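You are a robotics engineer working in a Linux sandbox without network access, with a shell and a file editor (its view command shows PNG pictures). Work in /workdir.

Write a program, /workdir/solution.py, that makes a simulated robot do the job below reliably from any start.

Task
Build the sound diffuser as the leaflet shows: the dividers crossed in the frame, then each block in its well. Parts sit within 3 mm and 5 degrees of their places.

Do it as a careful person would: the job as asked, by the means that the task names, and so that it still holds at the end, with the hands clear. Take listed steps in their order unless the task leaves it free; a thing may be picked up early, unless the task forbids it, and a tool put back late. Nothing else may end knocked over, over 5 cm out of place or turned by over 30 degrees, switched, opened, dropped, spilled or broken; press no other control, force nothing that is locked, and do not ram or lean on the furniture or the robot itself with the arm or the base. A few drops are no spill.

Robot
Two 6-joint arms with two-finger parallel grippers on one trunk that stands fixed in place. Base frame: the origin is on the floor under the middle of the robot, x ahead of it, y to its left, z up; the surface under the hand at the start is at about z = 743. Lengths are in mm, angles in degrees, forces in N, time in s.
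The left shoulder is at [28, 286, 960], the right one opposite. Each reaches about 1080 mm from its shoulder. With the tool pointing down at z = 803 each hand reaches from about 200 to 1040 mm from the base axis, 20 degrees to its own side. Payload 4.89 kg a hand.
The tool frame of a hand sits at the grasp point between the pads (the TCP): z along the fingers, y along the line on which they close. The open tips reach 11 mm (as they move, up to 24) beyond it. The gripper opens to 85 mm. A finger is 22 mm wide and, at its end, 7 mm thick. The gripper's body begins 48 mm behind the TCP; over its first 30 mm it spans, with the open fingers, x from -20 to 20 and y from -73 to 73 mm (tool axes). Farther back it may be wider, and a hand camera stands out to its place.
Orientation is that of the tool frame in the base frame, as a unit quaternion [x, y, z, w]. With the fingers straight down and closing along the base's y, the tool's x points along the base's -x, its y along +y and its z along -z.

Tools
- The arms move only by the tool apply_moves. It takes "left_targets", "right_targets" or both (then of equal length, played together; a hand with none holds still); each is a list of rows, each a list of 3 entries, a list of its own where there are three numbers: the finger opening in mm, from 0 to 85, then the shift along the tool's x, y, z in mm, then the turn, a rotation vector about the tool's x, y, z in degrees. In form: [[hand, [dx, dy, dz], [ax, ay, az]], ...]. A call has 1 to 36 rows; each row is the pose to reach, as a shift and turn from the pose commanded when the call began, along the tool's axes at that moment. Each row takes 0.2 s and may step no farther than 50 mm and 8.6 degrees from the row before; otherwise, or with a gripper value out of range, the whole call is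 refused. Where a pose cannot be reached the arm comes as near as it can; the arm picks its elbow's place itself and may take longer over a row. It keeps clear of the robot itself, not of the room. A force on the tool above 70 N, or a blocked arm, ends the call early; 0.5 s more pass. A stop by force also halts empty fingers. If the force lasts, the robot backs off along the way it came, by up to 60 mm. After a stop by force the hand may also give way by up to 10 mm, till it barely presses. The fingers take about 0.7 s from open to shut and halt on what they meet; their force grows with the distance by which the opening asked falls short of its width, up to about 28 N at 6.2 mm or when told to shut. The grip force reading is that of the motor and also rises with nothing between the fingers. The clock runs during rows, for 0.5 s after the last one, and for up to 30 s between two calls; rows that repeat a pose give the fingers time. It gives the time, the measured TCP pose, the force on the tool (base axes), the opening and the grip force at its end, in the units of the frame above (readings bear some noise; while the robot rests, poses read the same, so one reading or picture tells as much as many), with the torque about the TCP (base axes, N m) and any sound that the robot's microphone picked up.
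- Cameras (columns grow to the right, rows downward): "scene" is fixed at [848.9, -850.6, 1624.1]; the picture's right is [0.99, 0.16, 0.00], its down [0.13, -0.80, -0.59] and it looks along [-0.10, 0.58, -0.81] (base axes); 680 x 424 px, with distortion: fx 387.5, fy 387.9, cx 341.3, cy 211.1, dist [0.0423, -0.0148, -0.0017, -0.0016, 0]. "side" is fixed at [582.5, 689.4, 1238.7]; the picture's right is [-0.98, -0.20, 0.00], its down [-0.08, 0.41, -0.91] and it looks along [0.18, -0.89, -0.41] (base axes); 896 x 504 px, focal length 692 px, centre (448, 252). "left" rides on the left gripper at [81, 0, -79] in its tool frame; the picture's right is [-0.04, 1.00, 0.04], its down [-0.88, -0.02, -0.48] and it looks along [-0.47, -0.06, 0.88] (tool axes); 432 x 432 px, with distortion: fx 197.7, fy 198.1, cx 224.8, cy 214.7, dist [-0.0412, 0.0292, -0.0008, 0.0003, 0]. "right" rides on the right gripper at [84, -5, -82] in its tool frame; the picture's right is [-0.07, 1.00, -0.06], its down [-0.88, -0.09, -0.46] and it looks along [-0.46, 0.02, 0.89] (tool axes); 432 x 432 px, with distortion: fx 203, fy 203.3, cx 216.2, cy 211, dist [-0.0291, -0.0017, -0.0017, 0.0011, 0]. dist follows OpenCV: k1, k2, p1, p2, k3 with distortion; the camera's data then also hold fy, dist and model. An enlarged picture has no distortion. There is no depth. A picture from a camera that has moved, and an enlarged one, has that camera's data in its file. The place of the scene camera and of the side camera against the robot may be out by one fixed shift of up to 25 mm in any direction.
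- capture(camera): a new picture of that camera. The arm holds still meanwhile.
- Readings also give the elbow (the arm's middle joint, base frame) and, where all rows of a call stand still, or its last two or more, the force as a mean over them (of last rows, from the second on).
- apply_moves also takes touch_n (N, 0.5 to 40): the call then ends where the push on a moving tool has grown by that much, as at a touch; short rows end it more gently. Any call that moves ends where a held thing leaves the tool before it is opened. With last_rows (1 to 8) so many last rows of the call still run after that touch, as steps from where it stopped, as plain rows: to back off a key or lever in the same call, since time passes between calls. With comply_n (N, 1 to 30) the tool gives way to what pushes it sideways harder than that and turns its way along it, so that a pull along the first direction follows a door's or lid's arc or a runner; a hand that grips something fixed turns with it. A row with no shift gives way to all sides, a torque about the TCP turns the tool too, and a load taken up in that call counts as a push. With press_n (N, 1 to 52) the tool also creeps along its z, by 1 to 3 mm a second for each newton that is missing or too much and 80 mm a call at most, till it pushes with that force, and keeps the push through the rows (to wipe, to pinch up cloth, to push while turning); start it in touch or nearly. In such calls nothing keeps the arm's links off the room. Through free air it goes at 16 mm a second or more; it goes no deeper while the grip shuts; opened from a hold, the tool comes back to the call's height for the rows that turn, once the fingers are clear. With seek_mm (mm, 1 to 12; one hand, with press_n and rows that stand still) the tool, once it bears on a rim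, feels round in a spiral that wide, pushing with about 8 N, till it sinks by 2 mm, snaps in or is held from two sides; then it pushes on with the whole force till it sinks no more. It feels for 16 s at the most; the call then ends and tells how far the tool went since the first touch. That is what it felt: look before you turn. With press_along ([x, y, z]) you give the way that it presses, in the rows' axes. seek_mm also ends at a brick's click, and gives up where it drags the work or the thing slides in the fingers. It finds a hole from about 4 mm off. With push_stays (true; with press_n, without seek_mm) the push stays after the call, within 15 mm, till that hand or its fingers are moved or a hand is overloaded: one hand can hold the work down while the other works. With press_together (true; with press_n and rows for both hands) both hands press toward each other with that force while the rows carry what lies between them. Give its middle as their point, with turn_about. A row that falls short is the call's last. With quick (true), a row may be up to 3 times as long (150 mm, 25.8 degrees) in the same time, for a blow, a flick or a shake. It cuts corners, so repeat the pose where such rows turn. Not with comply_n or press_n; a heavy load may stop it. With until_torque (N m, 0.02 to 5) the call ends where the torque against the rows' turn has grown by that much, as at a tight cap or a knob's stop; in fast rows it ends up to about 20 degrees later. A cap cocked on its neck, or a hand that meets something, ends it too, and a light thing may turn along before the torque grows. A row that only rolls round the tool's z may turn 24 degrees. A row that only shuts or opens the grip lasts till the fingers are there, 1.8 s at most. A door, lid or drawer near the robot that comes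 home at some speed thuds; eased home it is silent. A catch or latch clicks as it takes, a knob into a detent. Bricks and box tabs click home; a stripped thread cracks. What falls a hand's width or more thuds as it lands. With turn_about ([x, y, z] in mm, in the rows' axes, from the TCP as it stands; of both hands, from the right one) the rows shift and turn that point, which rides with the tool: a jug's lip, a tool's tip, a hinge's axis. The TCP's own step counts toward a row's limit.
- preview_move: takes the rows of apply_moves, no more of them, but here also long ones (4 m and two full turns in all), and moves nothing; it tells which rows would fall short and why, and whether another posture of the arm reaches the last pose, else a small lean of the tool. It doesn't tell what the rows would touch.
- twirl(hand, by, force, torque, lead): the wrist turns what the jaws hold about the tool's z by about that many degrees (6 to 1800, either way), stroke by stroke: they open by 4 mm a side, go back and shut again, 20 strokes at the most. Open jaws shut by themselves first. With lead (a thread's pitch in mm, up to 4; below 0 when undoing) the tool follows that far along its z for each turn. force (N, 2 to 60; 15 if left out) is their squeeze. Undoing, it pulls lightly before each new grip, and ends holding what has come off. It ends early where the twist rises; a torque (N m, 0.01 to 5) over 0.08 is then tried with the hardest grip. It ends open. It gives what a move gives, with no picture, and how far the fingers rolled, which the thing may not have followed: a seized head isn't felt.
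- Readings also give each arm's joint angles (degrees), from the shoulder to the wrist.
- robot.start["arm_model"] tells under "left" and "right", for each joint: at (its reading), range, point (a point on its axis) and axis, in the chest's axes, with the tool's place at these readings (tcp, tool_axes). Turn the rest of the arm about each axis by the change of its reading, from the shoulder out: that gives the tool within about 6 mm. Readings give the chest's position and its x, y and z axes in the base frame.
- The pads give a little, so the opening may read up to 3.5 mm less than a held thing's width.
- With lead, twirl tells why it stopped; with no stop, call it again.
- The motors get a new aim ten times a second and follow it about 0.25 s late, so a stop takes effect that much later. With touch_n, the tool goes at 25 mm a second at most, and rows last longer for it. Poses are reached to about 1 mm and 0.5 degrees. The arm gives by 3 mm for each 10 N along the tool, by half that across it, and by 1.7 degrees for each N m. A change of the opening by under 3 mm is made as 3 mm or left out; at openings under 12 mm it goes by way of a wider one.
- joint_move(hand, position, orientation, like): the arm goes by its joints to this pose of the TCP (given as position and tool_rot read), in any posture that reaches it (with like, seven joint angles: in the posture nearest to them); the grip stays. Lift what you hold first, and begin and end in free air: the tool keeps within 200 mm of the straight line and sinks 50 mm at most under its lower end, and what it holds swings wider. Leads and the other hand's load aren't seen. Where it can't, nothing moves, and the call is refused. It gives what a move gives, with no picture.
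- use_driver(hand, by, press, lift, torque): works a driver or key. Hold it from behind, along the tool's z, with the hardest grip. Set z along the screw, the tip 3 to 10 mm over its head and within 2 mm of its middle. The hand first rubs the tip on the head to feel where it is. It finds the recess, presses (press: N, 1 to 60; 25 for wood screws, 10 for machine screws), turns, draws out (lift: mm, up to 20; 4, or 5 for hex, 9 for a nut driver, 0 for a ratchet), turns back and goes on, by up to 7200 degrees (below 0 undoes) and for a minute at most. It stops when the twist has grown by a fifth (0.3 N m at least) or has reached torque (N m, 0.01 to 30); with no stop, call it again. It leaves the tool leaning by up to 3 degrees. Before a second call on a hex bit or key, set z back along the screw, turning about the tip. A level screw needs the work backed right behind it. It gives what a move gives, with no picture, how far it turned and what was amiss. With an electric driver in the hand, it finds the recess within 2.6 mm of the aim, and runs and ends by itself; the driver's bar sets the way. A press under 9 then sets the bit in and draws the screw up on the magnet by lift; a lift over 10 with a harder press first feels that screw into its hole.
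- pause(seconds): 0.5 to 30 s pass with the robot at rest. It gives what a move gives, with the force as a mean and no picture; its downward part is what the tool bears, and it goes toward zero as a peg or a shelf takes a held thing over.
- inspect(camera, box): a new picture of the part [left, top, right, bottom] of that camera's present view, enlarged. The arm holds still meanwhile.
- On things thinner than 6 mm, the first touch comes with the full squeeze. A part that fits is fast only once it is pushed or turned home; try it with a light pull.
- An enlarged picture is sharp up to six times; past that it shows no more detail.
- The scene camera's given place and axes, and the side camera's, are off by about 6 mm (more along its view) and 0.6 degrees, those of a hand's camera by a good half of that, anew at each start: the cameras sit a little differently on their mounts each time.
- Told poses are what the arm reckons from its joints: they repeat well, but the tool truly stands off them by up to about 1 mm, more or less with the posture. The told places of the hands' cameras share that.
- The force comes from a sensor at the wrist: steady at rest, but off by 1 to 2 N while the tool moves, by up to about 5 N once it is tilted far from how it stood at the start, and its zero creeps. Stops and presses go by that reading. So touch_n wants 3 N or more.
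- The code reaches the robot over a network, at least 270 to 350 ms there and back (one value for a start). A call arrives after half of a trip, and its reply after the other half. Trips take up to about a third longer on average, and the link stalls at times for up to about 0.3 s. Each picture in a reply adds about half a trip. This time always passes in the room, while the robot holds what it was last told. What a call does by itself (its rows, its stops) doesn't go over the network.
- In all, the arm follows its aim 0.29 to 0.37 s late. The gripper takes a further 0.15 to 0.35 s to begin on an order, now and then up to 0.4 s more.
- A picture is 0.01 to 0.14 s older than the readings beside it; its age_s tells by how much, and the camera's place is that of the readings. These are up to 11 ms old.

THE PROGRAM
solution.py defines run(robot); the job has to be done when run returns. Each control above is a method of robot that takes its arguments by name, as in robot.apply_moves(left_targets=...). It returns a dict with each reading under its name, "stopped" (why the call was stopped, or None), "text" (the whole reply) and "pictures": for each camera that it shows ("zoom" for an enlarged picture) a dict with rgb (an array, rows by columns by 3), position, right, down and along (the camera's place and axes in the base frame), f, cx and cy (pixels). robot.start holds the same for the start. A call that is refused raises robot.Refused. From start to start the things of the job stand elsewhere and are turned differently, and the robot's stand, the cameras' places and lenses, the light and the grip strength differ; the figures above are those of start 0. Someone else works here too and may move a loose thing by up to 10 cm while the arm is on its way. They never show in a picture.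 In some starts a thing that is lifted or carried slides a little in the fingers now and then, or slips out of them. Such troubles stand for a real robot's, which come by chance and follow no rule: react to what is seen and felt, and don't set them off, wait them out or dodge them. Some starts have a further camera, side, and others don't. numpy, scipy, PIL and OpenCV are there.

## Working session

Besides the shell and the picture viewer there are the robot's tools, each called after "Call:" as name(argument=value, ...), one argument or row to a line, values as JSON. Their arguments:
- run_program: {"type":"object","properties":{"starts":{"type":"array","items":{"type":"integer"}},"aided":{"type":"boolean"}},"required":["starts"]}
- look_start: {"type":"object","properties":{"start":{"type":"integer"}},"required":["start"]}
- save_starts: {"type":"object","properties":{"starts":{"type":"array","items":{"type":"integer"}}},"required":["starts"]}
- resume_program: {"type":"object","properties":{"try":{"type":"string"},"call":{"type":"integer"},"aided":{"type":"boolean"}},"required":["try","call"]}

Start 0 reads:
t: 0.0
left_position: [613.7, 149.7, 1090.3]
left_tool_rot: [0.0, 1.0, 0.0, 0.001]
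left_wrist_force: [0.0, 0.0, 0.0]
left_moment: [0.0, 0.0, 0.0]
left_finger_gap: 85.1
left_gripper_force: 0.1
left_joint angles: [13.5, 15.1, 0.0, 80.4, 95.6, 90.0, 13.5]
left_elbow: [165.9, 387.0, 1370.1]
right_position: [577.1, -337.3, 1017.1]
right_tool_rot: [0.0, 1.0, 0.0, 0.0]
right_wrist_force: [0.0, 0.0, 0.0]
right_moment: [0.0, 0.0, 0.0]
right_finger_gap: 85.1
right_gripper_force: 0.1
right_joint angles: [-5.7, 4.7, 0.0, 103.9, 108.6, 90.0, -5.8]
right_elbow: [95.0, -416.1, 1383.8]
chest position: [0.0, -0.0, 960.1]
chest axes: [[1.0, -0.0001, 0.0], [0.0001, 1.0, 0.0], [0.0, 0.0, 1.0]]
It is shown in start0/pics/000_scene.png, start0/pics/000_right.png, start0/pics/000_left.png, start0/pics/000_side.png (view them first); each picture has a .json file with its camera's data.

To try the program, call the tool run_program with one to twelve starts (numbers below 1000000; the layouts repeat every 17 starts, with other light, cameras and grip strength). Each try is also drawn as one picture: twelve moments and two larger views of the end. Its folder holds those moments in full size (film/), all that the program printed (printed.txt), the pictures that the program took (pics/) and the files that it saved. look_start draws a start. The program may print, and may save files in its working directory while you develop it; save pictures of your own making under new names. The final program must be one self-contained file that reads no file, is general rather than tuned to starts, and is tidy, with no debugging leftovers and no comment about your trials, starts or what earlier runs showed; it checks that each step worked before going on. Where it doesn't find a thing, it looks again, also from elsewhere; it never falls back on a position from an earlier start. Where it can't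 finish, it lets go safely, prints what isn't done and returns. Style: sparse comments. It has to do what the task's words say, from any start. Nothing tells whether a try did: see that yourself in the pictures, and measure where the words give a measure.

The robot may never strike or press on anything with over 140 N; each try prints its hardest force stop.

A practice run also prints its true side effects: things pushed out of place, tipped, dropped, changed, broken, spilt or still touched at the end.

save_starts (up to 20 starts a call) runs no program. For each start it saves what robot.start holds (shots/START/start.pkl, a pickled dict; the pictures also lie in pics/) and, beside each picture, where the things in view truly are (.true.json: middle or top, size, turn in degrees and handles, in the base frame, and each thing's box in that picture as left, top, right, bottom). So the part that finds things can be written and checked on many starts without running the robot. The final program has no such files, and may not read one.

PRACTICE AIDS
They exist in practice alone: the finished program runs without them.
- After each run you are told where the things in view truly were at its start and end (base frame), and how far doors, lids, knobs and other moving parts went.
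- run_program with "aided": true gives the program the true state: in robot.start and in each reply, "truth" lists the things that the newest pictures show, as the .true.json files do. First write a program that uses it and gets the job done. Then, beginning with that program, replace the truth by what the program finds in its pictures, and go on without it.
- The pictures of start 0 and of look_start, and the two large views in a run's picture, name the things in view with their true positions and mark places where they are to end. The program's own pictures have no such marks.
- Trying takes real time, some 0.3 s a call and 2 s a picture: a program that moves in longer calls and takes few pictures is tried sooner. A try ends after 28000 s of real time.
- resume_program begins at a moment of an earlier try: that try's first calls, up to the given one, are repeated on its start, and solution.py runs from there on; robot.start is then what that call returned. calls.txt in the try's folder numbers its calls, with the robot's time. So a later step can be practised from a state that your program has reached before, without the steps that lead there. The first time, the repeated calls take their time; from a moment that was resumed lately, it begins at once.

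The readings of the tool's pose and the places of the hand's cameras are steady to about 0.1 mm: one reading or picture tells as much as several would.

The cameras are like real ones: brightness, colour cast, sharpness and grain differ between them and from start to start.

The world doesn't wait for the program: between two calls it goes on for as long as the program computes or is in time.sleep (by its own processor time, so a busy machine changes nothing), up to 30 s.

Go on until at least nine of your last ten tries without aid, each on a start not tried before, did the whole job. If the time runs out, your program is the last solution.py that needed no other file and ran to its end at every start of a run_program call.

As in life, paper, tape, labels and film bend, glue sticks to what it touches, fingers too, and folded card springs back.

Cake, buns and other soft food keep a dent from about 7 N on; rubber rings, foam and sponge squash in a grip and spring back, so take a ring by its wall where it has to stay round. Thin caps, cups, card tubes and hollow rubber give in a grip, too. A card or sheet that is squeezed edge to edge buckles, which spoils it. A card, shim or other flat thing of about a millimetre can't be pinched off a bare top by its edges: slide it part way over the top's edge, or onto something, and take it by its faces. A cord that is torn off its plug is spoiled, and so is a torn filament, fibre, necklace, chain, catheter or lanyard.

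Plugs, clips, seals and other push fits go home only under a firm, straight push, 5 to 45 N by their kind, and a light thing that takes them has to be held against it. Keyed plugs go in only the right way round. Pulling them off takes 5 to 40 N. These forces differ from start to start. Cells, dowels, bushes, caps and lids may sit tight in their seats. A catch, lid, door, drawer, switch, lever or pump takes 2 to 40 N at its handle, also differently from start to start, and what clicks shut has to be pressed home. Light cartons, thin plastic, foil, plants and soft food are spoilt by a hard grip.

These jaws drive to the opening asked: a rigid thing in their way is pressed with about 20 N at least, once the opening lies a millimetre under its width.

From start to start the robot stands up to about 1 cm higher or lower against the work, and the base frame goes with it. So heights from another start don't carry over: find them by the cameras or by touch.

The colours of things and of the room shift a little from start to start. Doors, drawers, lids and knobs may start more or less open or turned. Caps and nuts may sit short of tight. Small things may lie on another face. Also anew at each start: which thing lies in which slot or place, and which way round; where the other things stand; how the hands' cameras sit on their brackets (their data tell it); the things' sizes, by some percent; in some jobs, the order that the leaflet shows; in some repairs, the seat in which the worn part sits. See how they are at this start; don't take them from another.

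```bash
cd /workdir; ls -laR . | head -60; cat start0/pics/*.json; nproc; free -g; python3 -c "import cv2, scipy, numpy; print(cv2.__version__, scipy.__version__, numpy.__version__)"
```

```text
.:
total 16
drwxr-xr-x  4 agent agent 4096 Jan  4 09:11 .
drwxr-xr-x 22 root  root  4096 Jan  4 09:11 ..
drwxr-xr-x  2 agent agent 4096 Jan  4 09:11 pics
drwxr-xr-x  3 agent agent 4096 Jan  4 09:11 start0

./pics:
total 8
drwxr-xr-x 2 agent agent 4096 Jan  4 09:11 .
drwxr-xr-x 4 agent agent 4096 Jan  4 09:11 ..

./start0:
total 12
drwxr-xr-x 3 agent agent 4096 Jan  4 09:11 .
drwxr-xr-x 4 agent agent 4096 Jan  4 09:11 ..
drwxr-xr-x 2 agent agent 4096 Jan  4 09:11 pics

./start0/pics:
total 1820
drwxr-xr-x 2 agent agent   4096 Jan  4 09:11 .
drwxr-xr-x 3 agent agent   4096 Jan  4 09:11 ..
-rw-r--r-- 1 agent agent    276 Jan  1  1970 000_left.json
-rw-r--r-- 1 agent agent 299290 Jan  1  1970 000_left.png
-rw-r--r-- 1 agent agent    275 Jan  1  1970 000_right.json
-rw-r--r-- 1 agent agent 301612 Jan  1  1970 000_right.png
-rw-r--r-- 1 agent agent    276 Jan  1  1970 000_scene.json
-rw-r--r-- 1 agent agent 450688 Jan  1  1970 000_scene.png
-rw-r--r-- 1 agent agent    197 Jan  1  1970 000_side.json
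-rw-r--r-- 1 agent agent 774937 Jan  1  1970 000_side.png
{"position": [531.8, 150.0, 1169.7], "right": [0.044, 0.9982, -0.0407], "down": [0.8783, -0.0192, 0.4778], "along": [0.4761, -0.0568, -0.8776], "f": 197.7, "cx": 224.8, "cy": 214.7, "fy": 198.1, "dist": [-0.0412, 0.0292, -0.0008, 0.0003, 0], "model": "radial", "age_s": 0.018}{"position": [492.8, -341.3, 1097.6], "right": [0.0736, 0.9955, 0.0603], "down": [0.883, -0.0932, 0.4601], "along": [0.4636, 0.0193, -0.8858], "f": 203.0, "cx": 216.2, "cy": 211.0, "fy": 203.3, "dist": [-0.0291, -0.0017, -0.0017, 0.0011, 0], "model": "radial", "age_s": 0.04}{"position": [848.9, -850.6, 1624.1], "right": [0.9867, 0.1623, 0.0], "down": [0.1315, -0.7995, -0.5861], "along": [-0.0951, 0.5783, -0.8102], "f": 387.5, "cx": 341.3, "cy": 211.1, "fy": 387.9, "dist": [0.0423, -0.0148, -0.0017, -0.0016, 0], "model": "radial", "age_s": 0.021}{"position": [582.5, 689.4, 1238.7], "right": [-0.9792, -0.2027, 0.0], "down": [-0.0839, 0.4053, -0.9103], "along": [0.1845, -0.8914, -0.4139], "f": 692.4, "cx": 448.0, "cy": 252.0, "age_s": 0.035}2
               total        used        free      shared  buff/cache   available
Mem:               3           0           3           0           0           3
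Swap:              0           0           0
4.12.0 1.16.1 2.3.5
```

View /workdir/start0/pics/000_scene.png

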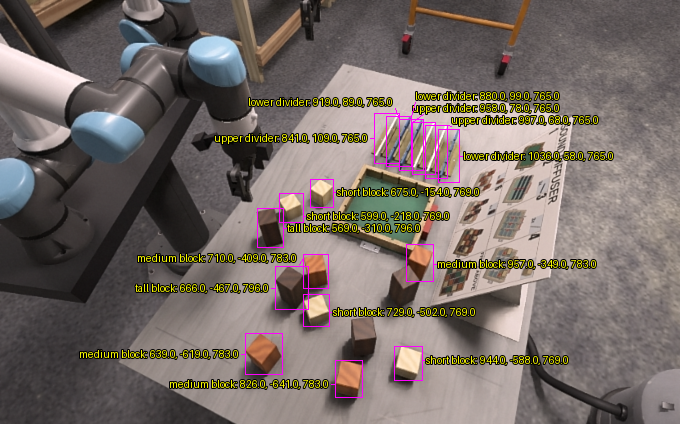

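View /workdir/start0/pics/000_right.png

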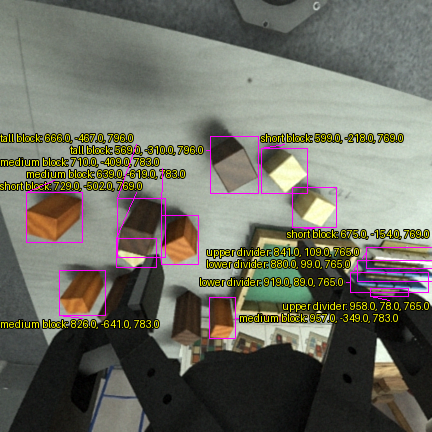

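View /workdir/start0/pics/000_left.png

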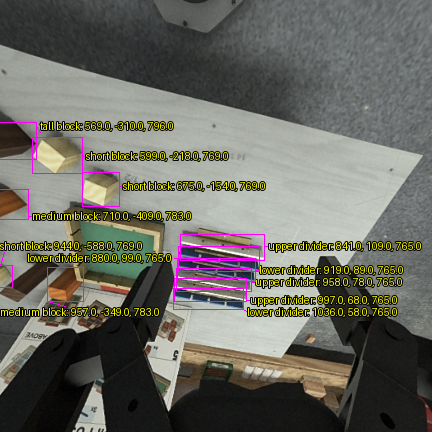

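View /workdir/start0/pics/000_side.png

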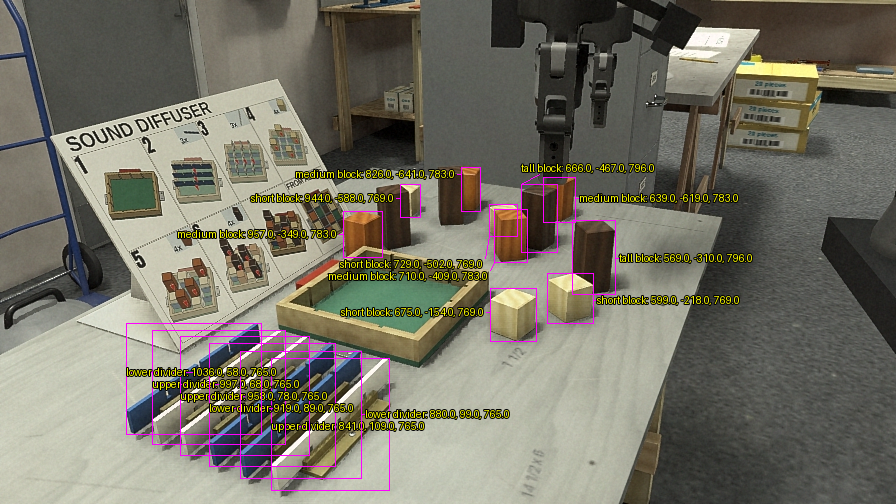

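Call:
save_starts(
  starts=[0,1,2,3,4,5,6,7,8,9,10,11,12,13,14,15,16],
)

```text
shots/0: start.pkl, pics/000_scene.true.json, pics/000_right.true.json, pics/000_left.true.json, pics/000_side.true.json
shots/1: start.pkl, pics/000_scene.true.json, pics/000_right.true.json, pics/000_left.true.json, pics/000_side.true.json
shots/2: start.pkl, pics/000_scene.true.json, pics/000_right.true.json, pics/000_left.true.json, pics/000_side.true.json
shots/3: start.pkl, pics/000_scene.true.json, pics/000_right.true.json, pics/000_left.true.json, pics/000_side.true.json
shots/4: start.pkl, pics/000_scene.true.json, pics/000_right.true.json, pics/000_left.true.json, pics/000_side.true.json
shots/5: start.pkl, pics/000_scene.true.json, pics/000_right.true.json, pics/000_left.true.json, pics/000_side.true.json
shots/6: start.pkl, pics/000_scene.true.json, pics/000_right.true.json, pics/000_left.true.json, pics/000_side.true.json
shots/7: start.pkl, pics/000_scene.true.json, pics/000_right.true.json, pics/000_left.true.json, pics/000_side.true.json
shots/8: start.pkl, pics/000_scene.true.json, pics/000_right.true.json, pics/000_left.true.json, pics/000_side.true.json
shots/9: start.pkl, pics/000_scene.true.json, pics/000_right.true.json, pics/000_left.true.json, pics/000_side.true.json
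shots/10: start.pkl, pics/000_scene.true.json, pics/000_right.true.json, pics/000_left.true.json, pics/000_side.true.json
shots/11: start.pkl, pics/000_scene.true.json, pics/000_right.true.json, pics/000_left.true.json, pics/000_side.true.json
shots/12: start.pkl, pics/000_scene.true.json, pics/000_right.true.json, pics/000_left.true.json, pics/000_side.true.json
shots/13: start.pkl, pics/000_scene.true.json, pics/000_right.true.json, pics/000_left.true.json, pics/000_side.true.json
shots/14: start.pkl, pics/000_scene.true.json, pics/000_right.true.json, pics/000_left.true.json, pics/000_side.true.json
shots/15: start.pkl, pics/000_scene.true.json, pics/000_right.true.json, pics/000_left.true.json, pics/000_side.true.json
shots/16: start.pkl, pics/000_scene.true.json, pics/000_right.true.json, pics/000_left.true.json, pics/000_side.true.json
```

```bash
cd /workdir; ls -la shots/0 shots/0/pics; cat shots/0/pics/000_scene.true.json; echo; python3 -c "
import pickle
d=pickle.load(open('shots/0/start.pkl','rb'))
for k,v in d.items():
    if k=='pictures':
        for c,p in v.items(): print(c,{a:(b.shape if hasattr(b,'shape') else b) for a,b in p.items()})
    else: print(k,v)
"
```

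```text
shots/0:
total 3280
drwxr-xr-x  3 agent agent    4096 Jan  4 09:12 .
drwxr-xr-x 19 agent agent    4096 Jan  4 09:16 ..
drwxr-xr-x  2 agent agent    4096 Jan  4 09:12 pics
-rw-r--r--  1 agent agent 3344810 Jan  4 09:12 start.pkl

shots/0/pics:
total 1808
drwxr-xr-x 2 agent agent   4096 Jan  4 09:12 .
drwxr-xr-x 3 agent agent   4096 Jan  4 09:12 ..
-rw-r--r-- 1 agent agent    276 Jan  1  1970 000_left.json
-rw-r--r-- 1 agent agent 292366 Jan  1  1970 000_left.png
-rw-r--r-- 1 agent agent   2643 Jan  1  1970 000_left.true.json
-rw-r--r-- 1 agent agent    275 Jan  1  1970 000_right.json
-rw-r--r-- 1 agent agent 300184 Jan  1  1970 000_right.png
-rw-r--r-- 1 agent agent   2680 Jan  1  1970 000_right.true.json
-rw-r--r-- 1 agent agent    276 Jan  1  1970 000_scene.json
-rw-r--r-- 1 agent agent 425874 Jan  1  1970 000_scene.png
-rw-r--r-- 1 agent agent   2770 Jan  1  1970 000_scene.true.json
-rw-r--r-- 1 agent agent    197 Jan  1  1970 000_side.json
-rw-r--r-- 1 agent agent 784086 Jan  1  1970 000_side.png
-rw-r--r-- 1 agent agent   2770 Jan  1  1970 000_side.true.json
{"time_s": 0.0, "things": [{"name": "upper divider", "centre": [841.0, 109.0, 765.0], "size": [212.0, 5.0, 32.0], "yaw": -105.0, "tilt": 0, "foot_top_z": [749.0, 781.0], "box": [374, 113, 399, 163]}, {"name": "upper divider", "centre": [997.0, 68.0, 765.0], "size": [212.0, 5.0, 32.0], "yaw": 75.0, "tilt": 0, "foot_top_z": [749.0, 781.0], "box": [425, 125, 447, 178]}, {"name": "upper divider", "centre": [958.0, 78.0, 765.0], "size": [212.0, 5.0, 32.0], "yaw": -105.0, "tilt": 0, "foot_top_z": [749.0, 781.0], "box": [412, 122, 435, 174]}, {"name": "lower divider", "centre": [919.0, 89.0, 765.0], "size": [212.0, 5.0, 32.0], "yaw": -105.0, "tilt": 0, "foot_top_z": [749.0, 781.0], "box": [399, 119, 423, 170]},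 {"name": "lower divider", "centre": [880.0, 99.0, 765.0], "size": [212.0, 5.0, 32.0], "yaw": 75.0, "tilt": 0, "foot_top_z": [749.0, 781.0], "box": [386, 116, 411, 166]}, {"name": "lower divider", "centre": [1036.0, 58.0, 765.0], "size": [212.0, 5.0, 32.0], "yaw": -105.0, "tilt": 0, "foot_top_z": [749.0, 781.0], "box": [438, 129, 459, 182]}, {"name": "short block", "centre": [729.0, -502.0, 769.0], "size": [45.0, 45.0, 53.0], "yaw": 31.0, "tilt": 0, "foot_top_z": [743.0, 796.0], "box": [303, 294, 329, 326]}, {"name": "short block", "centre": [675.0, -154.0, 769.0], "size": [45.0, 45.0, 53.0], "yaw": 152.0, "tilt": 0, "foot_top_z": [743.0, 796.0], "box": [310, 179, 333, 207]}, {"name": "short block", "centre": [599.0, -218.0, 769.0], "size": [45.0, 45.0, 53.0], "yaw": 130.0, "tilt": 0, "foot_top_z": [743.0, 796.0], "box": [279, 193, 303, 222]}, {"name": "short block", "centre": [944.0, -588.0, 769.0], "size": [45.0, 45.0, 53.0], "yaw": 171.0, "tilt": 0, "foot_top_z": [743.0, 796.0], "box": [394, 346, 422, 380]}, {"name": "medium block", "centre": [639.0, -619.0, 783.0], "size": [45.0, 45.0, 80.0], "yaw": 64.0, "tilt": 0, "foot_top_z": [743.0, 823.0], "box": [245, 333, 282, 374]}, {"name": "medium block", "centre": [957.0, -349.0, 783.0], "size": [45.0, 45.0, 80.0], "yaw": -20.0, "tilt": 0, "foot_top_z": [743.0, 823.0], "box": [406, 244, 433, 281]}, {"name": "medium block", "centre": [710.0, -409.0, 783.0], "size": [45.0, 45.0, 80.0], "yaw": -68.0, "tilt": 0, "foot_top_z": [743.0, 823.0], "box": [303, 254, 328, 288]}, {"name": "medium block", "centre": [826.0, -641.0, 783.0], "size": [45.0, 45.0, 80.0], "yaw": 176.0, "tilt": 0, "foot_top_z": [743.0, 823.0], "box": [335, 360, 362, 397]}, {"name": "tall block", "centre": [569.0, -310.0, 796.0], "size": [45.0, 45.0, 106.0], "yaw":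 -65.0, "tilt": 0, "foot_top_z": [743.0, 849.0], "box": [257, 208, 283, 247]}, {"name": "tall block", "centre": [666.0, -467.0, 796.0], "size": [45.0, 45.0, 106.0], "yaw": -115.0, "tilt": 0, "foot_top_z": [743.0, 849.0], "box": [275, 266, 308, 309]}]}
stopped None
text t: 0.0
left_position: [613.7, 149.7, 1090.3]
left_tool_rot: [0.0, 1.0, 0.0, 0.001]
left_wrist_force: [0.0, 0.0, 0.0]
left_moment: [0.0, 0.0, 0.0]
left_finger_gap: 85.1
left_gripper_force: 0.1
left_joint angles: [13.5, 15.1, 0.0, 80.4, 95.6, 90.0, 13.5]
left_elbow: [165.9, 387.0, 1370.1]
right_position: [577.1, -337.3, 1017.1]
right_tool_rot: [0.0, 1.0, 0.0, 0.0]
right_wrist_force: [0.0, 0.0, 0.0]
right_moment: [0.0, 0.0, 0.0]
right_finger_gap: 85.1
right_gripper_force: 0.1
right_joint angles: [-5.7, 4.7, 0.0, 103.9, 108.6, 90.0, -5.8]
right_elbow: [95.0, -416.1, 1383.8]
chest position: [0.0, -0.0, 960.1]
chest axes: [[1.0, -0.0001, 0.0], [0.0001, 1.0, 0.0], [0.0, 0.0, 1.0]]
t 0.0
left_position [613.7, 149.7, 1090.3]
left_tool_rot [0.0, 1.0, 0.0, 0.001]
left_wrist_force [0.0, 0.0, 0.0]
left_moment [0.0, 0.0, 0.0]
left_finger_gap 85.1
left_gripper_force 0.1
left_joint angles [13.5, 15.1, 0.0, 80.4, 95.6, 90.0, 13.5]
left_elbow [165.9, 387.0, 1370.1]
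right_position [577.1, -337.3, 1017.1]
right_tool_rot [0.0, 1.0, 0.0, 0.0]
right_wrist_force [0.0, 0.0, 0.0]
right_moment [0.0, 0.0, 0.0]
right_finger_gap 85.1
right_gripper_force 0.1
right_joint angles [-5.7, 4.7, 0.0, 103.9, 108.6, 90.0, -5.8]
right_elbow [95.0, -416.1, 1383.8]
chest position [0.0, -0.0, 960.1]
chest axes [[1.0, -0.0001, 0.0], [0.0001, 1.0, 0.0], [0.0, 0.0, 1.0]]
scene {'position': (3,), 'right': (3,), 'down': (3,), 'along': (3,), 'f': 387.5, 'cx': 341.3, 'cy': 211.1, 'fy': 387.9, 'dist': (5,), 'model': 'radial', 'age_s': 0.021, 'rgb': (424, 680, 3)}
right {'position': (3,), 'right': (3,), 'down': (3,), 'along': (3,), 'f': 203.0, 'cx': 216.2, 'cy': 211.0, 'fy': 203.3, 'dist': (5,), 'model': 'radial', 'age_s': 0.04, 'rgb': (432, 432, 3)}
left {'position': (3,), 'right': (3,), 'down': (3,), 'along': (3,), 'f': 197.7, 'cx': 224.8, 'cy': 214.7, 'fy': 198.1, 'dist': (5,), 'model': 'radial', 'age_s': 0.018, 'rgb': (432, 432, 3)}
side {'position': (3,), 'right': (3,), 'down': (3,), 'along': (3,), 'f': 692.4, 'cx': 448.0, 'cy': 252.0, 'age_s': 0.035, 'rgb': (504, 896, 3)}
arm_model {'left': {'at': [13.5, 15.14, 0.0, 80.43, 95.64, 90.04, 13.48], 'range': [[-170.0, 170.0], [-95.0, 112.0], [0.0, 0.0], [2.0, 164.0], [-66.0, 273.0], [-170.0, 170.0], [-175.0, 175.0]], 'point': [[60.0, 420.0, 0.0], [27.8, 285.8, 0.0], [27.8, 285.8, 0.0], [166.3, 387.3, 410.3], [545.7, 296.2, 372.2], [516.0, 172.7, 372.2], [613.4, 149.4, 272.3]], 'axis': [[0.0, 0.0, -1.0], [0.2334, 0.9724, 0.0], [0.0, 0.0, 0.0], [0.2334, 0.9724, 0.0], [-0.2334, -0.9724, 0.0], [0.9724, -0.2334, 0.0013], [-0.0014, -0.0003, 1.0]], 'slides': [False, False, False, False, False, False, False], 'tcp': [613.6, 149.5, 130.3], 'tool_axes': [[-1.0, 0.0003, -0.0014], [0.0003, 1.0, 0.0003], [0.0014, 0.0003, -1.0]]},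 'right': {'at': [-5.73, 4.65, 0.0, 103.89, 108.58, 90.02, -5.77], 'range': [[-170.0, 170.0], [-95.0, 112.0], [0.0, 0.0], [2.0, 164.0], [-66.0, 273.0], [-170.0, 170.0], [-175.0, 175.0]], 'point': [[60.0, -420.0, 0.0], [73.8, -282.7, 0.0], [73.8, -282.7, 0.0], [95.0, -416.5, 423.6], [464.8, -453.6, 299.0], [477.5, -327.2, 299.0], [577.0, -337.2, 199.0]], 'axis': [[0.0, 0.0, 1.0], [0.0998, 0.995, 0.0], [0.0, 0.0, 0.0], [0.0998, 0.995, 0.0], [-0.0998, -0.995, 0.0], [-0.995, 0.0998, -0.0006], [0.0006, -0.0003, -1.0]], 'slides': [False, False, False, False, False, False, False], 'tcp': [577.1, -337.3, 57.0], 'tool_axes': [[-1.0, -0.0008, -0.0006], [-0.0008, 1.0, -0.0003], [0.0006, -0.0003, -1.0]]}}
```

```bash
cd /workdir; mkdir -p v; python3 -c "
import pickle,cv2,numpy as np
ims=[]
for s in range(17):
    d=pickle.load(open(f'shots/{s}/start.pkl','rb'))
    print(s,{k:v['rgb'].shape for k,v in d['pictures'].items()}, d['pictures']['scene']['position'], d['left_position'], d['right_position'])
    im=d['pictures']['scene']['rgb'][...,::-1].copy()
    im=cv2.resize(im,(680,424))
    cv2.putText(im,str(s),(10,30),0,1,(0,255,255),2)
    ims.append(im)
ims.append(ims[0]*0)
for k in range(3):
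    cv2.imwrite(f'v/m{k}.png',np.vstack([np.hstack(ims[6*k+2*i:6*k+2*i+2]) for i in range(3)]))
"
```

```text
0 {'scene': (424, 680, 3), 'right': (432, 432, 3), 'left': (432, 432, 3), 'side': (504, 896, 3)} [ 848.9 -850.6 1624.1] [613.7, 149.7, 1090.3] [577.1, -337.3, 1017.1]
1 {'scene': (424, 680, 3), 'right': (432, 432, 3), 'left': (432, 432, 3), 'side': (504, 896, 3)} [ 944.4  971.3 1722.6] [631.4, 166.6, 1015.4] [673.7, -362.0, 1073.4]
2 {'scene': (424, 680, 3), 'right': (432, 432, 3), 'left': (432, 432, 3), 'side': (504, 896, 3)} [ 683.2  426.7 1615.1] [545.1, 130.4, 1087.4] [554.9, -457.3, 1005.5]
3 {'scene': (424, 680, 3), 'right': (432, 432, 3), 'left': (432, 432, 3), 'side': (504, 896, 3)} [ 845.8 -967.9 1535.5] [560.3, -18.0, 1060.8] [499.0, -508.4, 1005.9]
4 {'scene': (424, 680, 3), 'right': (432, 432, 3), 'left': (432, 432, 3), 'side': (504, 896, 3)} [ 913.5  595.9 1515.4] [636.8, 319.8, 1038.2] [676.8, -294.9, 1003.3]
5 {'scene': (424, 680, 3), 'right': (432, 432, 3), 'left': (432, 432, 3), 'side': (504, 896, 3)} [  292.1 -1194.7  1800.1] [581.7, 299.3, 1006.3] [554.1, -84.1, 1091.1]
6 {'scene': (424, 680, 3), 'right': (432, 432, 3), 'left': (432, 432, 3), 'side': (504, 896, 3)} [1123.1 -807.2 1818.1] [611.4, 311.1, 1093.9] [616.5, -277.2, 1018.0]
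7 {'scene': (424, 680, 3), 'right': (432, 432, 3), 'left': (432, 432, 3), 'side': (504, 896, 3)} [  319.7 -1043.8  2051.3] [662.6, 408.3, 1056.3] [616.6, -190.2, 994.2]
8 {'scene': (424, 680, 3), 'right': (432, 432, 3), 'left': (432, 432, 3), 'side': (504, 896, 3)} [ 572.7  608.7 1609.1] [533.7, 171.6, 1047.9] [611.6, -239.6, 1091.1]
9 {'scene': (424, 680, 3), 'right': (432, 432, 3), 'left': (432, 432, 3), 'side': (504, 896, 3)} [  566.3 -1048.7  1443.6] [553.8, 86.3, 1039.7] [537.8, -405.1, 1031.2]
10 {'scene': (424, 680, 3), 'right': (432, 432, 3), 'left': (432, 432, 3), 'side': (504, 896, 3)} [ 615.9  506.2 1673.4] [565.4, 181.6, 1012.9] [652.8, -308.0, 1087.5]
11 {'scene': (424, 680, 3), 'right': (432, 432, 3), 'left': (432, 432, 3), 'side': (504, 896, 3)} [ 662.6  459.8 1485.8] [560.8, -6.4, 1033.1] [581.4, -488.3, 1023.5]
12 {'scene': (424, 680, 3), 'right': (432, 432, 3), 'left': (432, 432, 3), 'side': (504, 896, 3)} [1087.9  621.6 1523.3] [620.5, 310.4, 1084.4] [640.1, -326.9, 1000.9]
13 {'scene': (424, 680, 3), 'right': (432, 432, 3), 'left': (432, 432, 3), 'side': (504, 896, 3)} [1175.   491.9 1665.4] [567.9, 348.7, 1068.6] [548.0, -120.2, 1019.6]
14 {'scene': (424, 680, 3), 'right': (432, 432, 3), 'left': (432, 432, 3), 'side': (504, 896, 3)} [ 439.9 -763.3 1389. ] [563.8, 295.8, 993.3] [542.3, -141.6, 1017.1]
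15 {'scene': (424, 680, 3), 'right': (432, 432, 3), 'left': (432, 432, 3), 'side': (504, 896, 3)} [ 877.9 -751.  1434.6] [708.5, 317.2, 981.9] [654.6, -411.4, 985.4]
16 {'scene': (424, 680, 3), 'right': (432, 432, 3), 'left': (432, 432, 3), 'side': (504, 896, 3)} [ 728.2  654.3 1543.9] [597.3, 125.1, 1077.6] [654.5, -325.1, 1067.1]
```

View /workdir/v/m0.png

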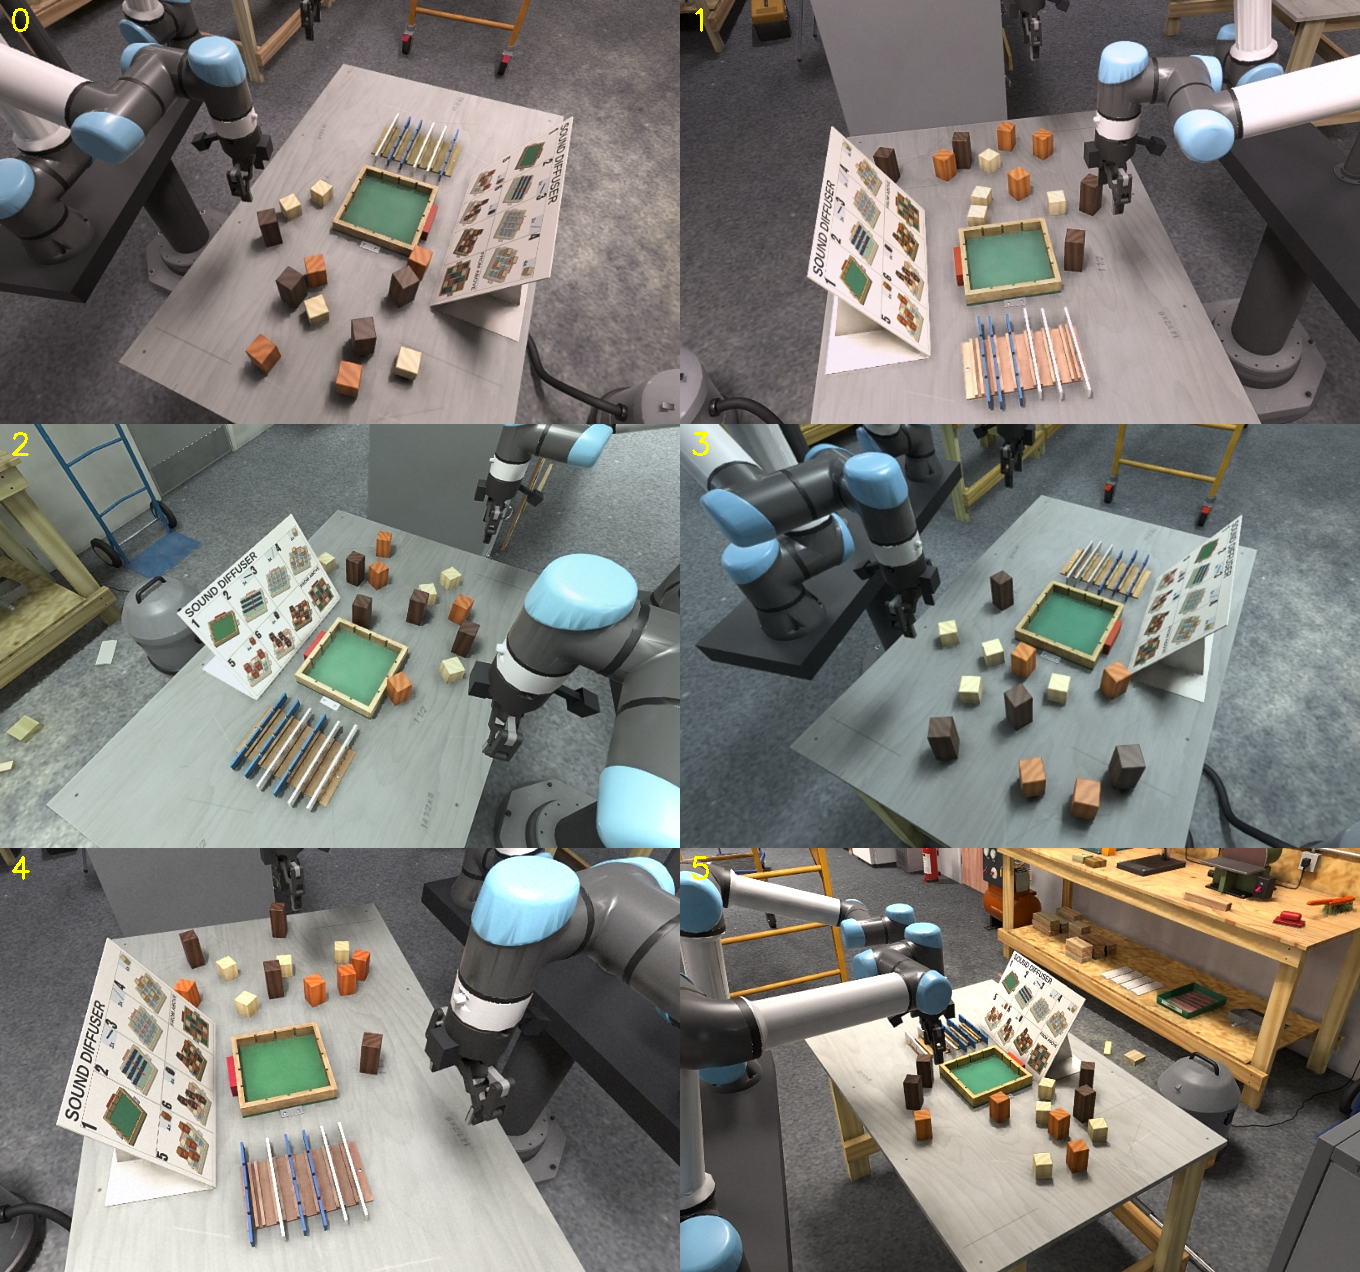

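View /workdir/v/m1.png

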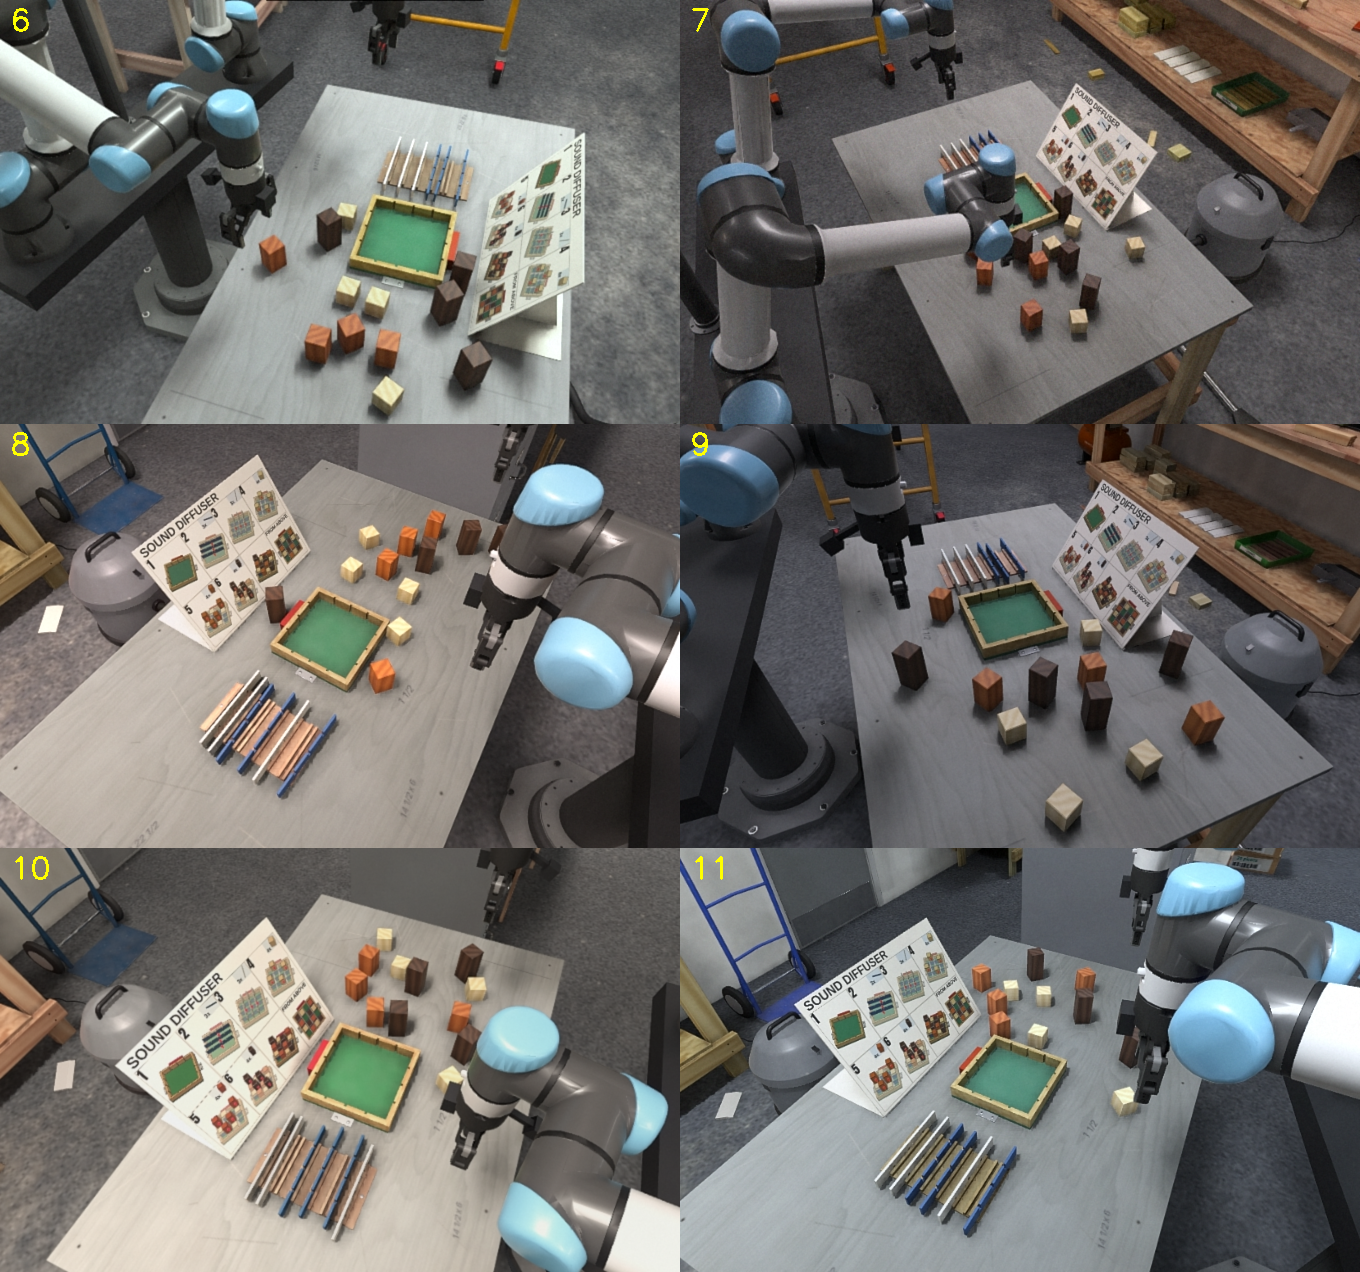

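View /workdir/v/m2.png

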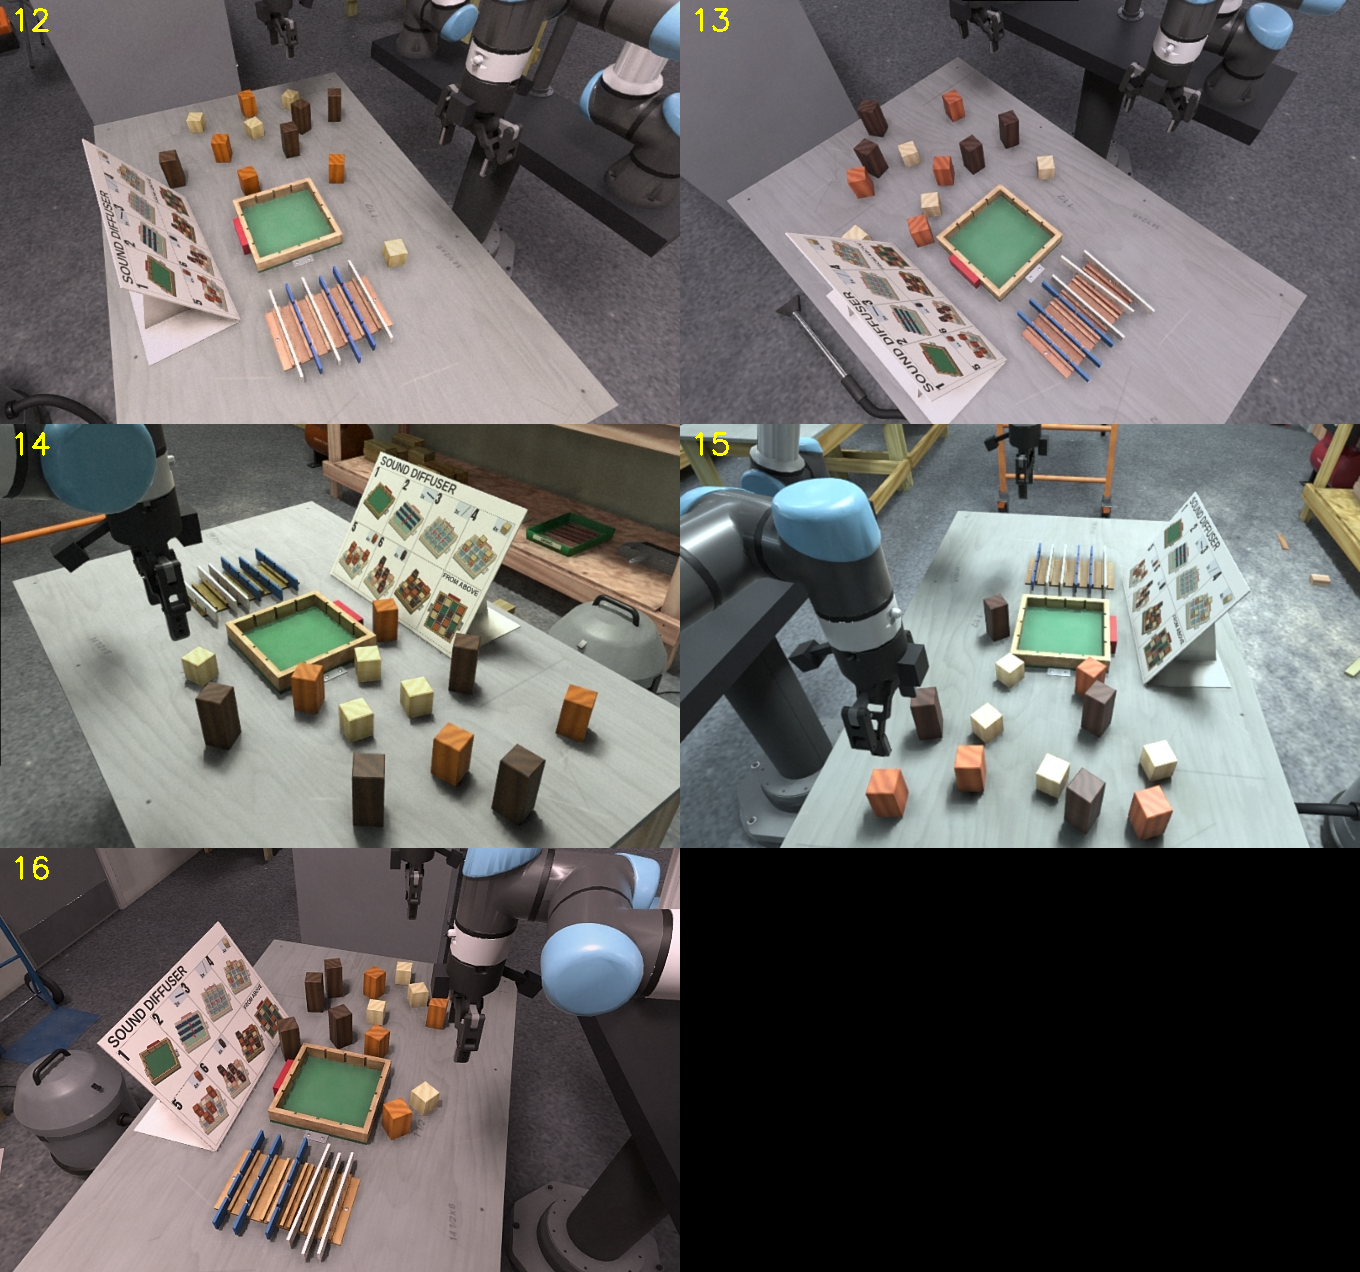

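```bash
cd /workdir; cat > tr.py <<'E'
import json,glob,numpy as np
def truth(s):
    out={}
    for f in glob.glob(f'shots/{s}/pics/*.true.json'):
        for t in json.load(open(f))['things']:
            out[(t['name'],tuple(t.get('centre',t.get('top',[0]))))]=t
    return list(out.values())
if __name__=='__main__':
  for s in range(17):
    T=truth(s)
    names={}
    for t in T: names.setdefault(t['name'],[]).append(t)
    print(s,{n:(len(v),v[0]['size'],v[0]['foot_top_z']) for n,v in names.items()})
    d=np.array([t['centre'] for t in T if 'divider' in t['name']])
    b=np.array([t['centre'] for t in T if 'block' in t['name']])
    print('   div',d[d[:,0].argmin()],d[d[:,0].argmax()],[t['yaw'] for t in T if 'divider' in t['name']][:2],'blk',b.min(0),b.max(0))
E
python3 tr.py
```

```text
0 {'upper divider': (3, [212.0, 5.0, 32.0], [749.0, 781.0]), 'lower divider': (3, [212.0, 5.0, 32.0], [749.0, 781.0]), 'short block': (4, [45.0, 45.0, 53.0], [743.0, 796.0]), 'medium block': (4, [45.0, 45.0, 80.0], [743.0, 823.0]), 'tall block': (2, [45.0, 45.0, 106.0], [743.0, 849.0])}
   div [841. 109. 765.] [1036.   58.  765.] [-105.0, 75.0] blk [ 569. -641.  769.] [ 957. -154.  796.]
1 {'upper divider': (3, [198.0, 5.0, 30.0], [741.0, 771.0]), 'lower divider': (3, [198.0, 5.0, 30.0], [741.0, 771.0]), 'short block': (4, [42.0, 42.0, 50.0], [735.0, 785.0]), 'medium block': (4, [42.0, 42.0, 75.0], [735.0, 809.0]), 'tall block': (2, [42.0, 42.0, 99.0], [735.0, 834.0])}
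   div [736. 327. 756.] [921. 307. 756.] [-91.0, -93.0] blk [ 580. -423.  760.] [1087.  -97.  784.]
2 {'upper divider': (3, [208.0, 5.0, 31.0], [744.0, 776.0]), 'lower divider': (3, [208.0, 5.0, 31.0], [744.0, 776.0]), 'short block': (4, [44.0, 44.0, 52.0], [738.0, 790.0]), 'medium block': (4, [44.0, 44.0, 78.0], [738.0, 816.0]), 'tall block': (2, [44.0, 44.0, 104.0], [738.0, 842.0])}
   div [801. 157. 760.] [996. 118. 760.] [-105.0, 75.0] blk [ 546. -608.  764.] [1014.  -63.  790.]
3 {'upper divider': (3, [215.0, 5.0, 32.0], [744.0, 776.0]), 'lower divider': (3, [215.0, 5.0, 32.0], [744.0, 776.0]), 'short block': (4, [46.0, 46.0, 54.0], [738.0, 792.0]), 'medium block': (4, [46.0, 46.0, 81.0], [738.0, 818.0]), 'tall block': (2, [46.0, 46.0, 108.0], [738.0, 845.0])}
   div [755.  51. 760.] [941.  14. 760.] [-104.0, -104.0] blk [ 454. -699.  765.] [ 945. -176.  792.]
4 {'upper divider': (3, [186.0, 5.0, 28.0], [752.0, 780.0]), 'lower divider': (3, [186.0, 5.0, 28.0], [752.0, 780.0]), 'short block': (4, [40.0, 40.0, 47.0], [747.0, 793.0]), 'medium block': (4, [40.0, 40.0, 70.0], [747.0, 817.0]), 'tall block': (2, [40.0, 40.0, 93.0], [747.0, 840.0])}
   div [752. 257. 766.] [942. 229. 766.] [-97.0, -97.0] blk [ 509. -481.  770.] [ 959. -215.  793.]
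5 {'upper divider': (3, [201.0, 5.0, 30.0], [752.0, 782.0]), 'lower divider': (3, [201.0, 5.0, 30.0], [752.0, 782.0]), 'short block': (4, [43.0, 43.0, 50.0], [746.0, 796.0]), 'medium block': (4, [43.0, 43.0, 76.0], [746.0, 822.0]), 'tall block': (2, [43.0, 43.0, 101.0], [746.0, 847.0])}
   div [618. 451. 767.] [835. 499. 767.] [-80.0, -78.0] blk [ 532. -246.  771.] [1052.  162.  796.]
6 {'upper divider': (3, [211.0, 5.0, 32.0], [752.0, 784.0]), 'lower divider': (3, [211.0, 5.0, 32.0], [752.0, 784.0]), 'short block': (4, [45.0, 45.0, 53.0], [746.0, 799.0]), 'medium block': (4, [45.0, 45.0, 79.0], [746.0, 825.0]), 'tall block': (2, [45.0, 45.0, 106.0], [746.0, 852.0])}
   div [673. 286. 768.] [869. 330. 768.] [-77.0, -77.0] blk [ 569. -354.  772.] [992.  35. 799.]
7 {'upper divider': (3, [194.0, 5.0, 29.0], [737.0, 766.0]), 'lower divider': (3, [194.0, 5.0, 29.0], [737.0, 766.0]), 'short block': (4, [42.0, 42.0, 49.0], [731.0, 780.0]), 'medium block': (4, [42.0, 42.0, 73.0], [731.0, 804.0]), 'tall block': (2, [42.0, 42.0, 97.0], [731.0, 829.0])}
   div [661. 407. 752.] [844. 432. 752.] [-82.0, -83.0] blk [ 616. -305.  755.] [1059.   88.  780.]
8 {'upper divider': (3, [190.0, 5.0, 29.0], [751.0, 780.0]), 'lower divider': (3, [190.0, 5.0, 29.0], [751.0, 780.0]), 'short block': (4, [41.0, 41.0, 48.0], [745.0, 793.0]), 'medium block': (4, [41.0, 41.0, 72.0], [745.0, 817.0]), 'tall block': (2, [41.0, 41.0, 95.0], [745.0, 841.0])}
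   div [760. 370. 765.] [953. 349. 765.] [-96.0, -96.0] blk [ 548. -367.  769.] [994. 153. 793.]
9 {'upper divider': (3, [204.0, 5.0, 31.0], [751.0, 782.0]), 'lower divider': (3, [204.0, 5.0, 31.0], [751.0, 782.0]), 'short block': (4, [44.0, 44.0, 51.0], [745.0, 796.0]), 'medium block': (4, [44.0, 44.0, 77.0], [745.0, 822.0]), 'tall block': (2, [44.0, 44.0, 102.0], [745.0, 848.0])}
   div [674.  36. 767.] [868.  50. 767.] [-86.0, -86.0] blk [ 518. -745.  771.] [1039. -147.  796.]
10 {'upper divider': (3, [209.0, 5.0, 31.0], [745.0, 776.0]), 'lower divider': (3, [209.0, 5.0, 31.0], [745.0, 776.0]), 'short block': (4, [45.0, 45.0, 52.0], [738.0, 791.0]), 'medium block': (4, [45.0, 45.0, 78.0], [738.0, 817.0]), 'tall block': (2, [45.0, 45.0, 105.0], [738.0, 843.0])}
   div [728. 281. 760.] [927. 280. 760.] [-90.0, 91.0] blk [ 615. -456.  765.] [947. -52. 791.]
11 {'upper divider': (3, [189.0, 5.0, 28.0], [755.0, 784.0]), 'lower divider': (3, [189.0, 5.0, 28.0], [755.0, 784.0]), 'short block': (4, [40.0, 40.0, 47.0], [750.0, 797.0]), 'medium block': (4, [40.0, 40.0, 71.0], [750.0, 821.0]), 'tall block': (2, [40.0, 40.0, 95.0], [750.0, 844.0])}
   div [780.  94. 770.] [971.  47. 770.] [76.0, -104.0] blk [ 463. -615.  773.] [ 995. -176.  797.]
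12 {'upper divider': (3, [192.0, 5.0, 29.0], [752.0, 781.0]), 'lower divider': (3, [192.0, 5.0, 29.0], [752.0, 781.0]), 'short block': (4, [41.0, 41.0, 48.0], [746.0, 795.0]), 'medium block': (4, [41.0, 41.0, 72.0], [746.0, 819.0]), 'tall block': (2, [41.0, 41.0, 96.0], [746.0, 843.0])}
   div [792. 313. 767.] [973. 286. 767.] [-98.0, 82.0] blk [ 585. -457.  770.] [888. 250. 795.]
13 {'upper divider': (3, [208.0, 5.0, 31.0], [736.0, 768.0]), 'lower divider': (3, [208.0, 5.0, 31.0], [736.0, 768.0]), 'short block': (4, [45.0, 45.0, 52.0], [730.0, 782.0]), 'medium block': (4, [45.0, 45.0, 78.0], [730.0, 809.0]), 'tall block': (2, [45.0, 45.0, 105.0], [730.0, 835.0])}
   div [768. 462. 752.] [983. 423. 752.] [-99.0, -94.0] blk [ 564. -231.  756.] [1064.  130.  782.]
14 {'upper divider': (3, [195.0, 5.0, 29.0], [739.0, 768.0]), 'lower divider': (3, [195.0, 5.0, 29.0], [739.0, 768.0]), 'short block': (4, [42.0, 42.0, 49.0], [733.0, 782.0]), 'medium block': (4, [42.0, 42.0, 73.0], [733.0, 806.0]), 'tall block': (2, [42.0, 42.0, 98.0], [733.0, 831.0])}
   div [688. 322. 753.] [888. 349. 753.] [-84.0, -86.0] blk [ 615. -430.  757.] [1069.   81.  782.]
15 {'upper divider': (3, [202.0, 5.0, 30.0], [736.0, 767.0]), 'lower divider': (3, [202.0, 5.0, 30.0], [736.0, 767.0]), 'short block': (4, [43.0, 43.0, 51.0], [730.0, 781.0]), 'medium block': (4, [43.0, 43.0, 76.0], [730.0, 806.0]), 'tall block': (2, [43.0, 43.0, 101.0], [730.0, 831.0])}
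   div [734. 321. 751.] [926. 327. 751.] [92.0, -88.0] blk [ 593. -403.  755.] [1033.   42.  781.]
16 {'upper divider': (3, [212.0, 5.0, 32.0], [743.0, 775.0]), 'lower divider': (3, [212.0, 5.0, 32.0], [743.0, 775.0]), 'short block': (4, [45.0, 45.0, 53.0], [737.0, 790.0]), 'medium block': (4, [45.0, 45.0, 80.0], [737.0, 817.0]), 'tall block': (2, [45.0, 45.0, 106.0], [737.0, 843.0])}
   div [788. 257. 759.] [985. 212. 759.] [-103.0, -103.0] blk [ 557. -500.  763.] [940.  66. 790.]
```

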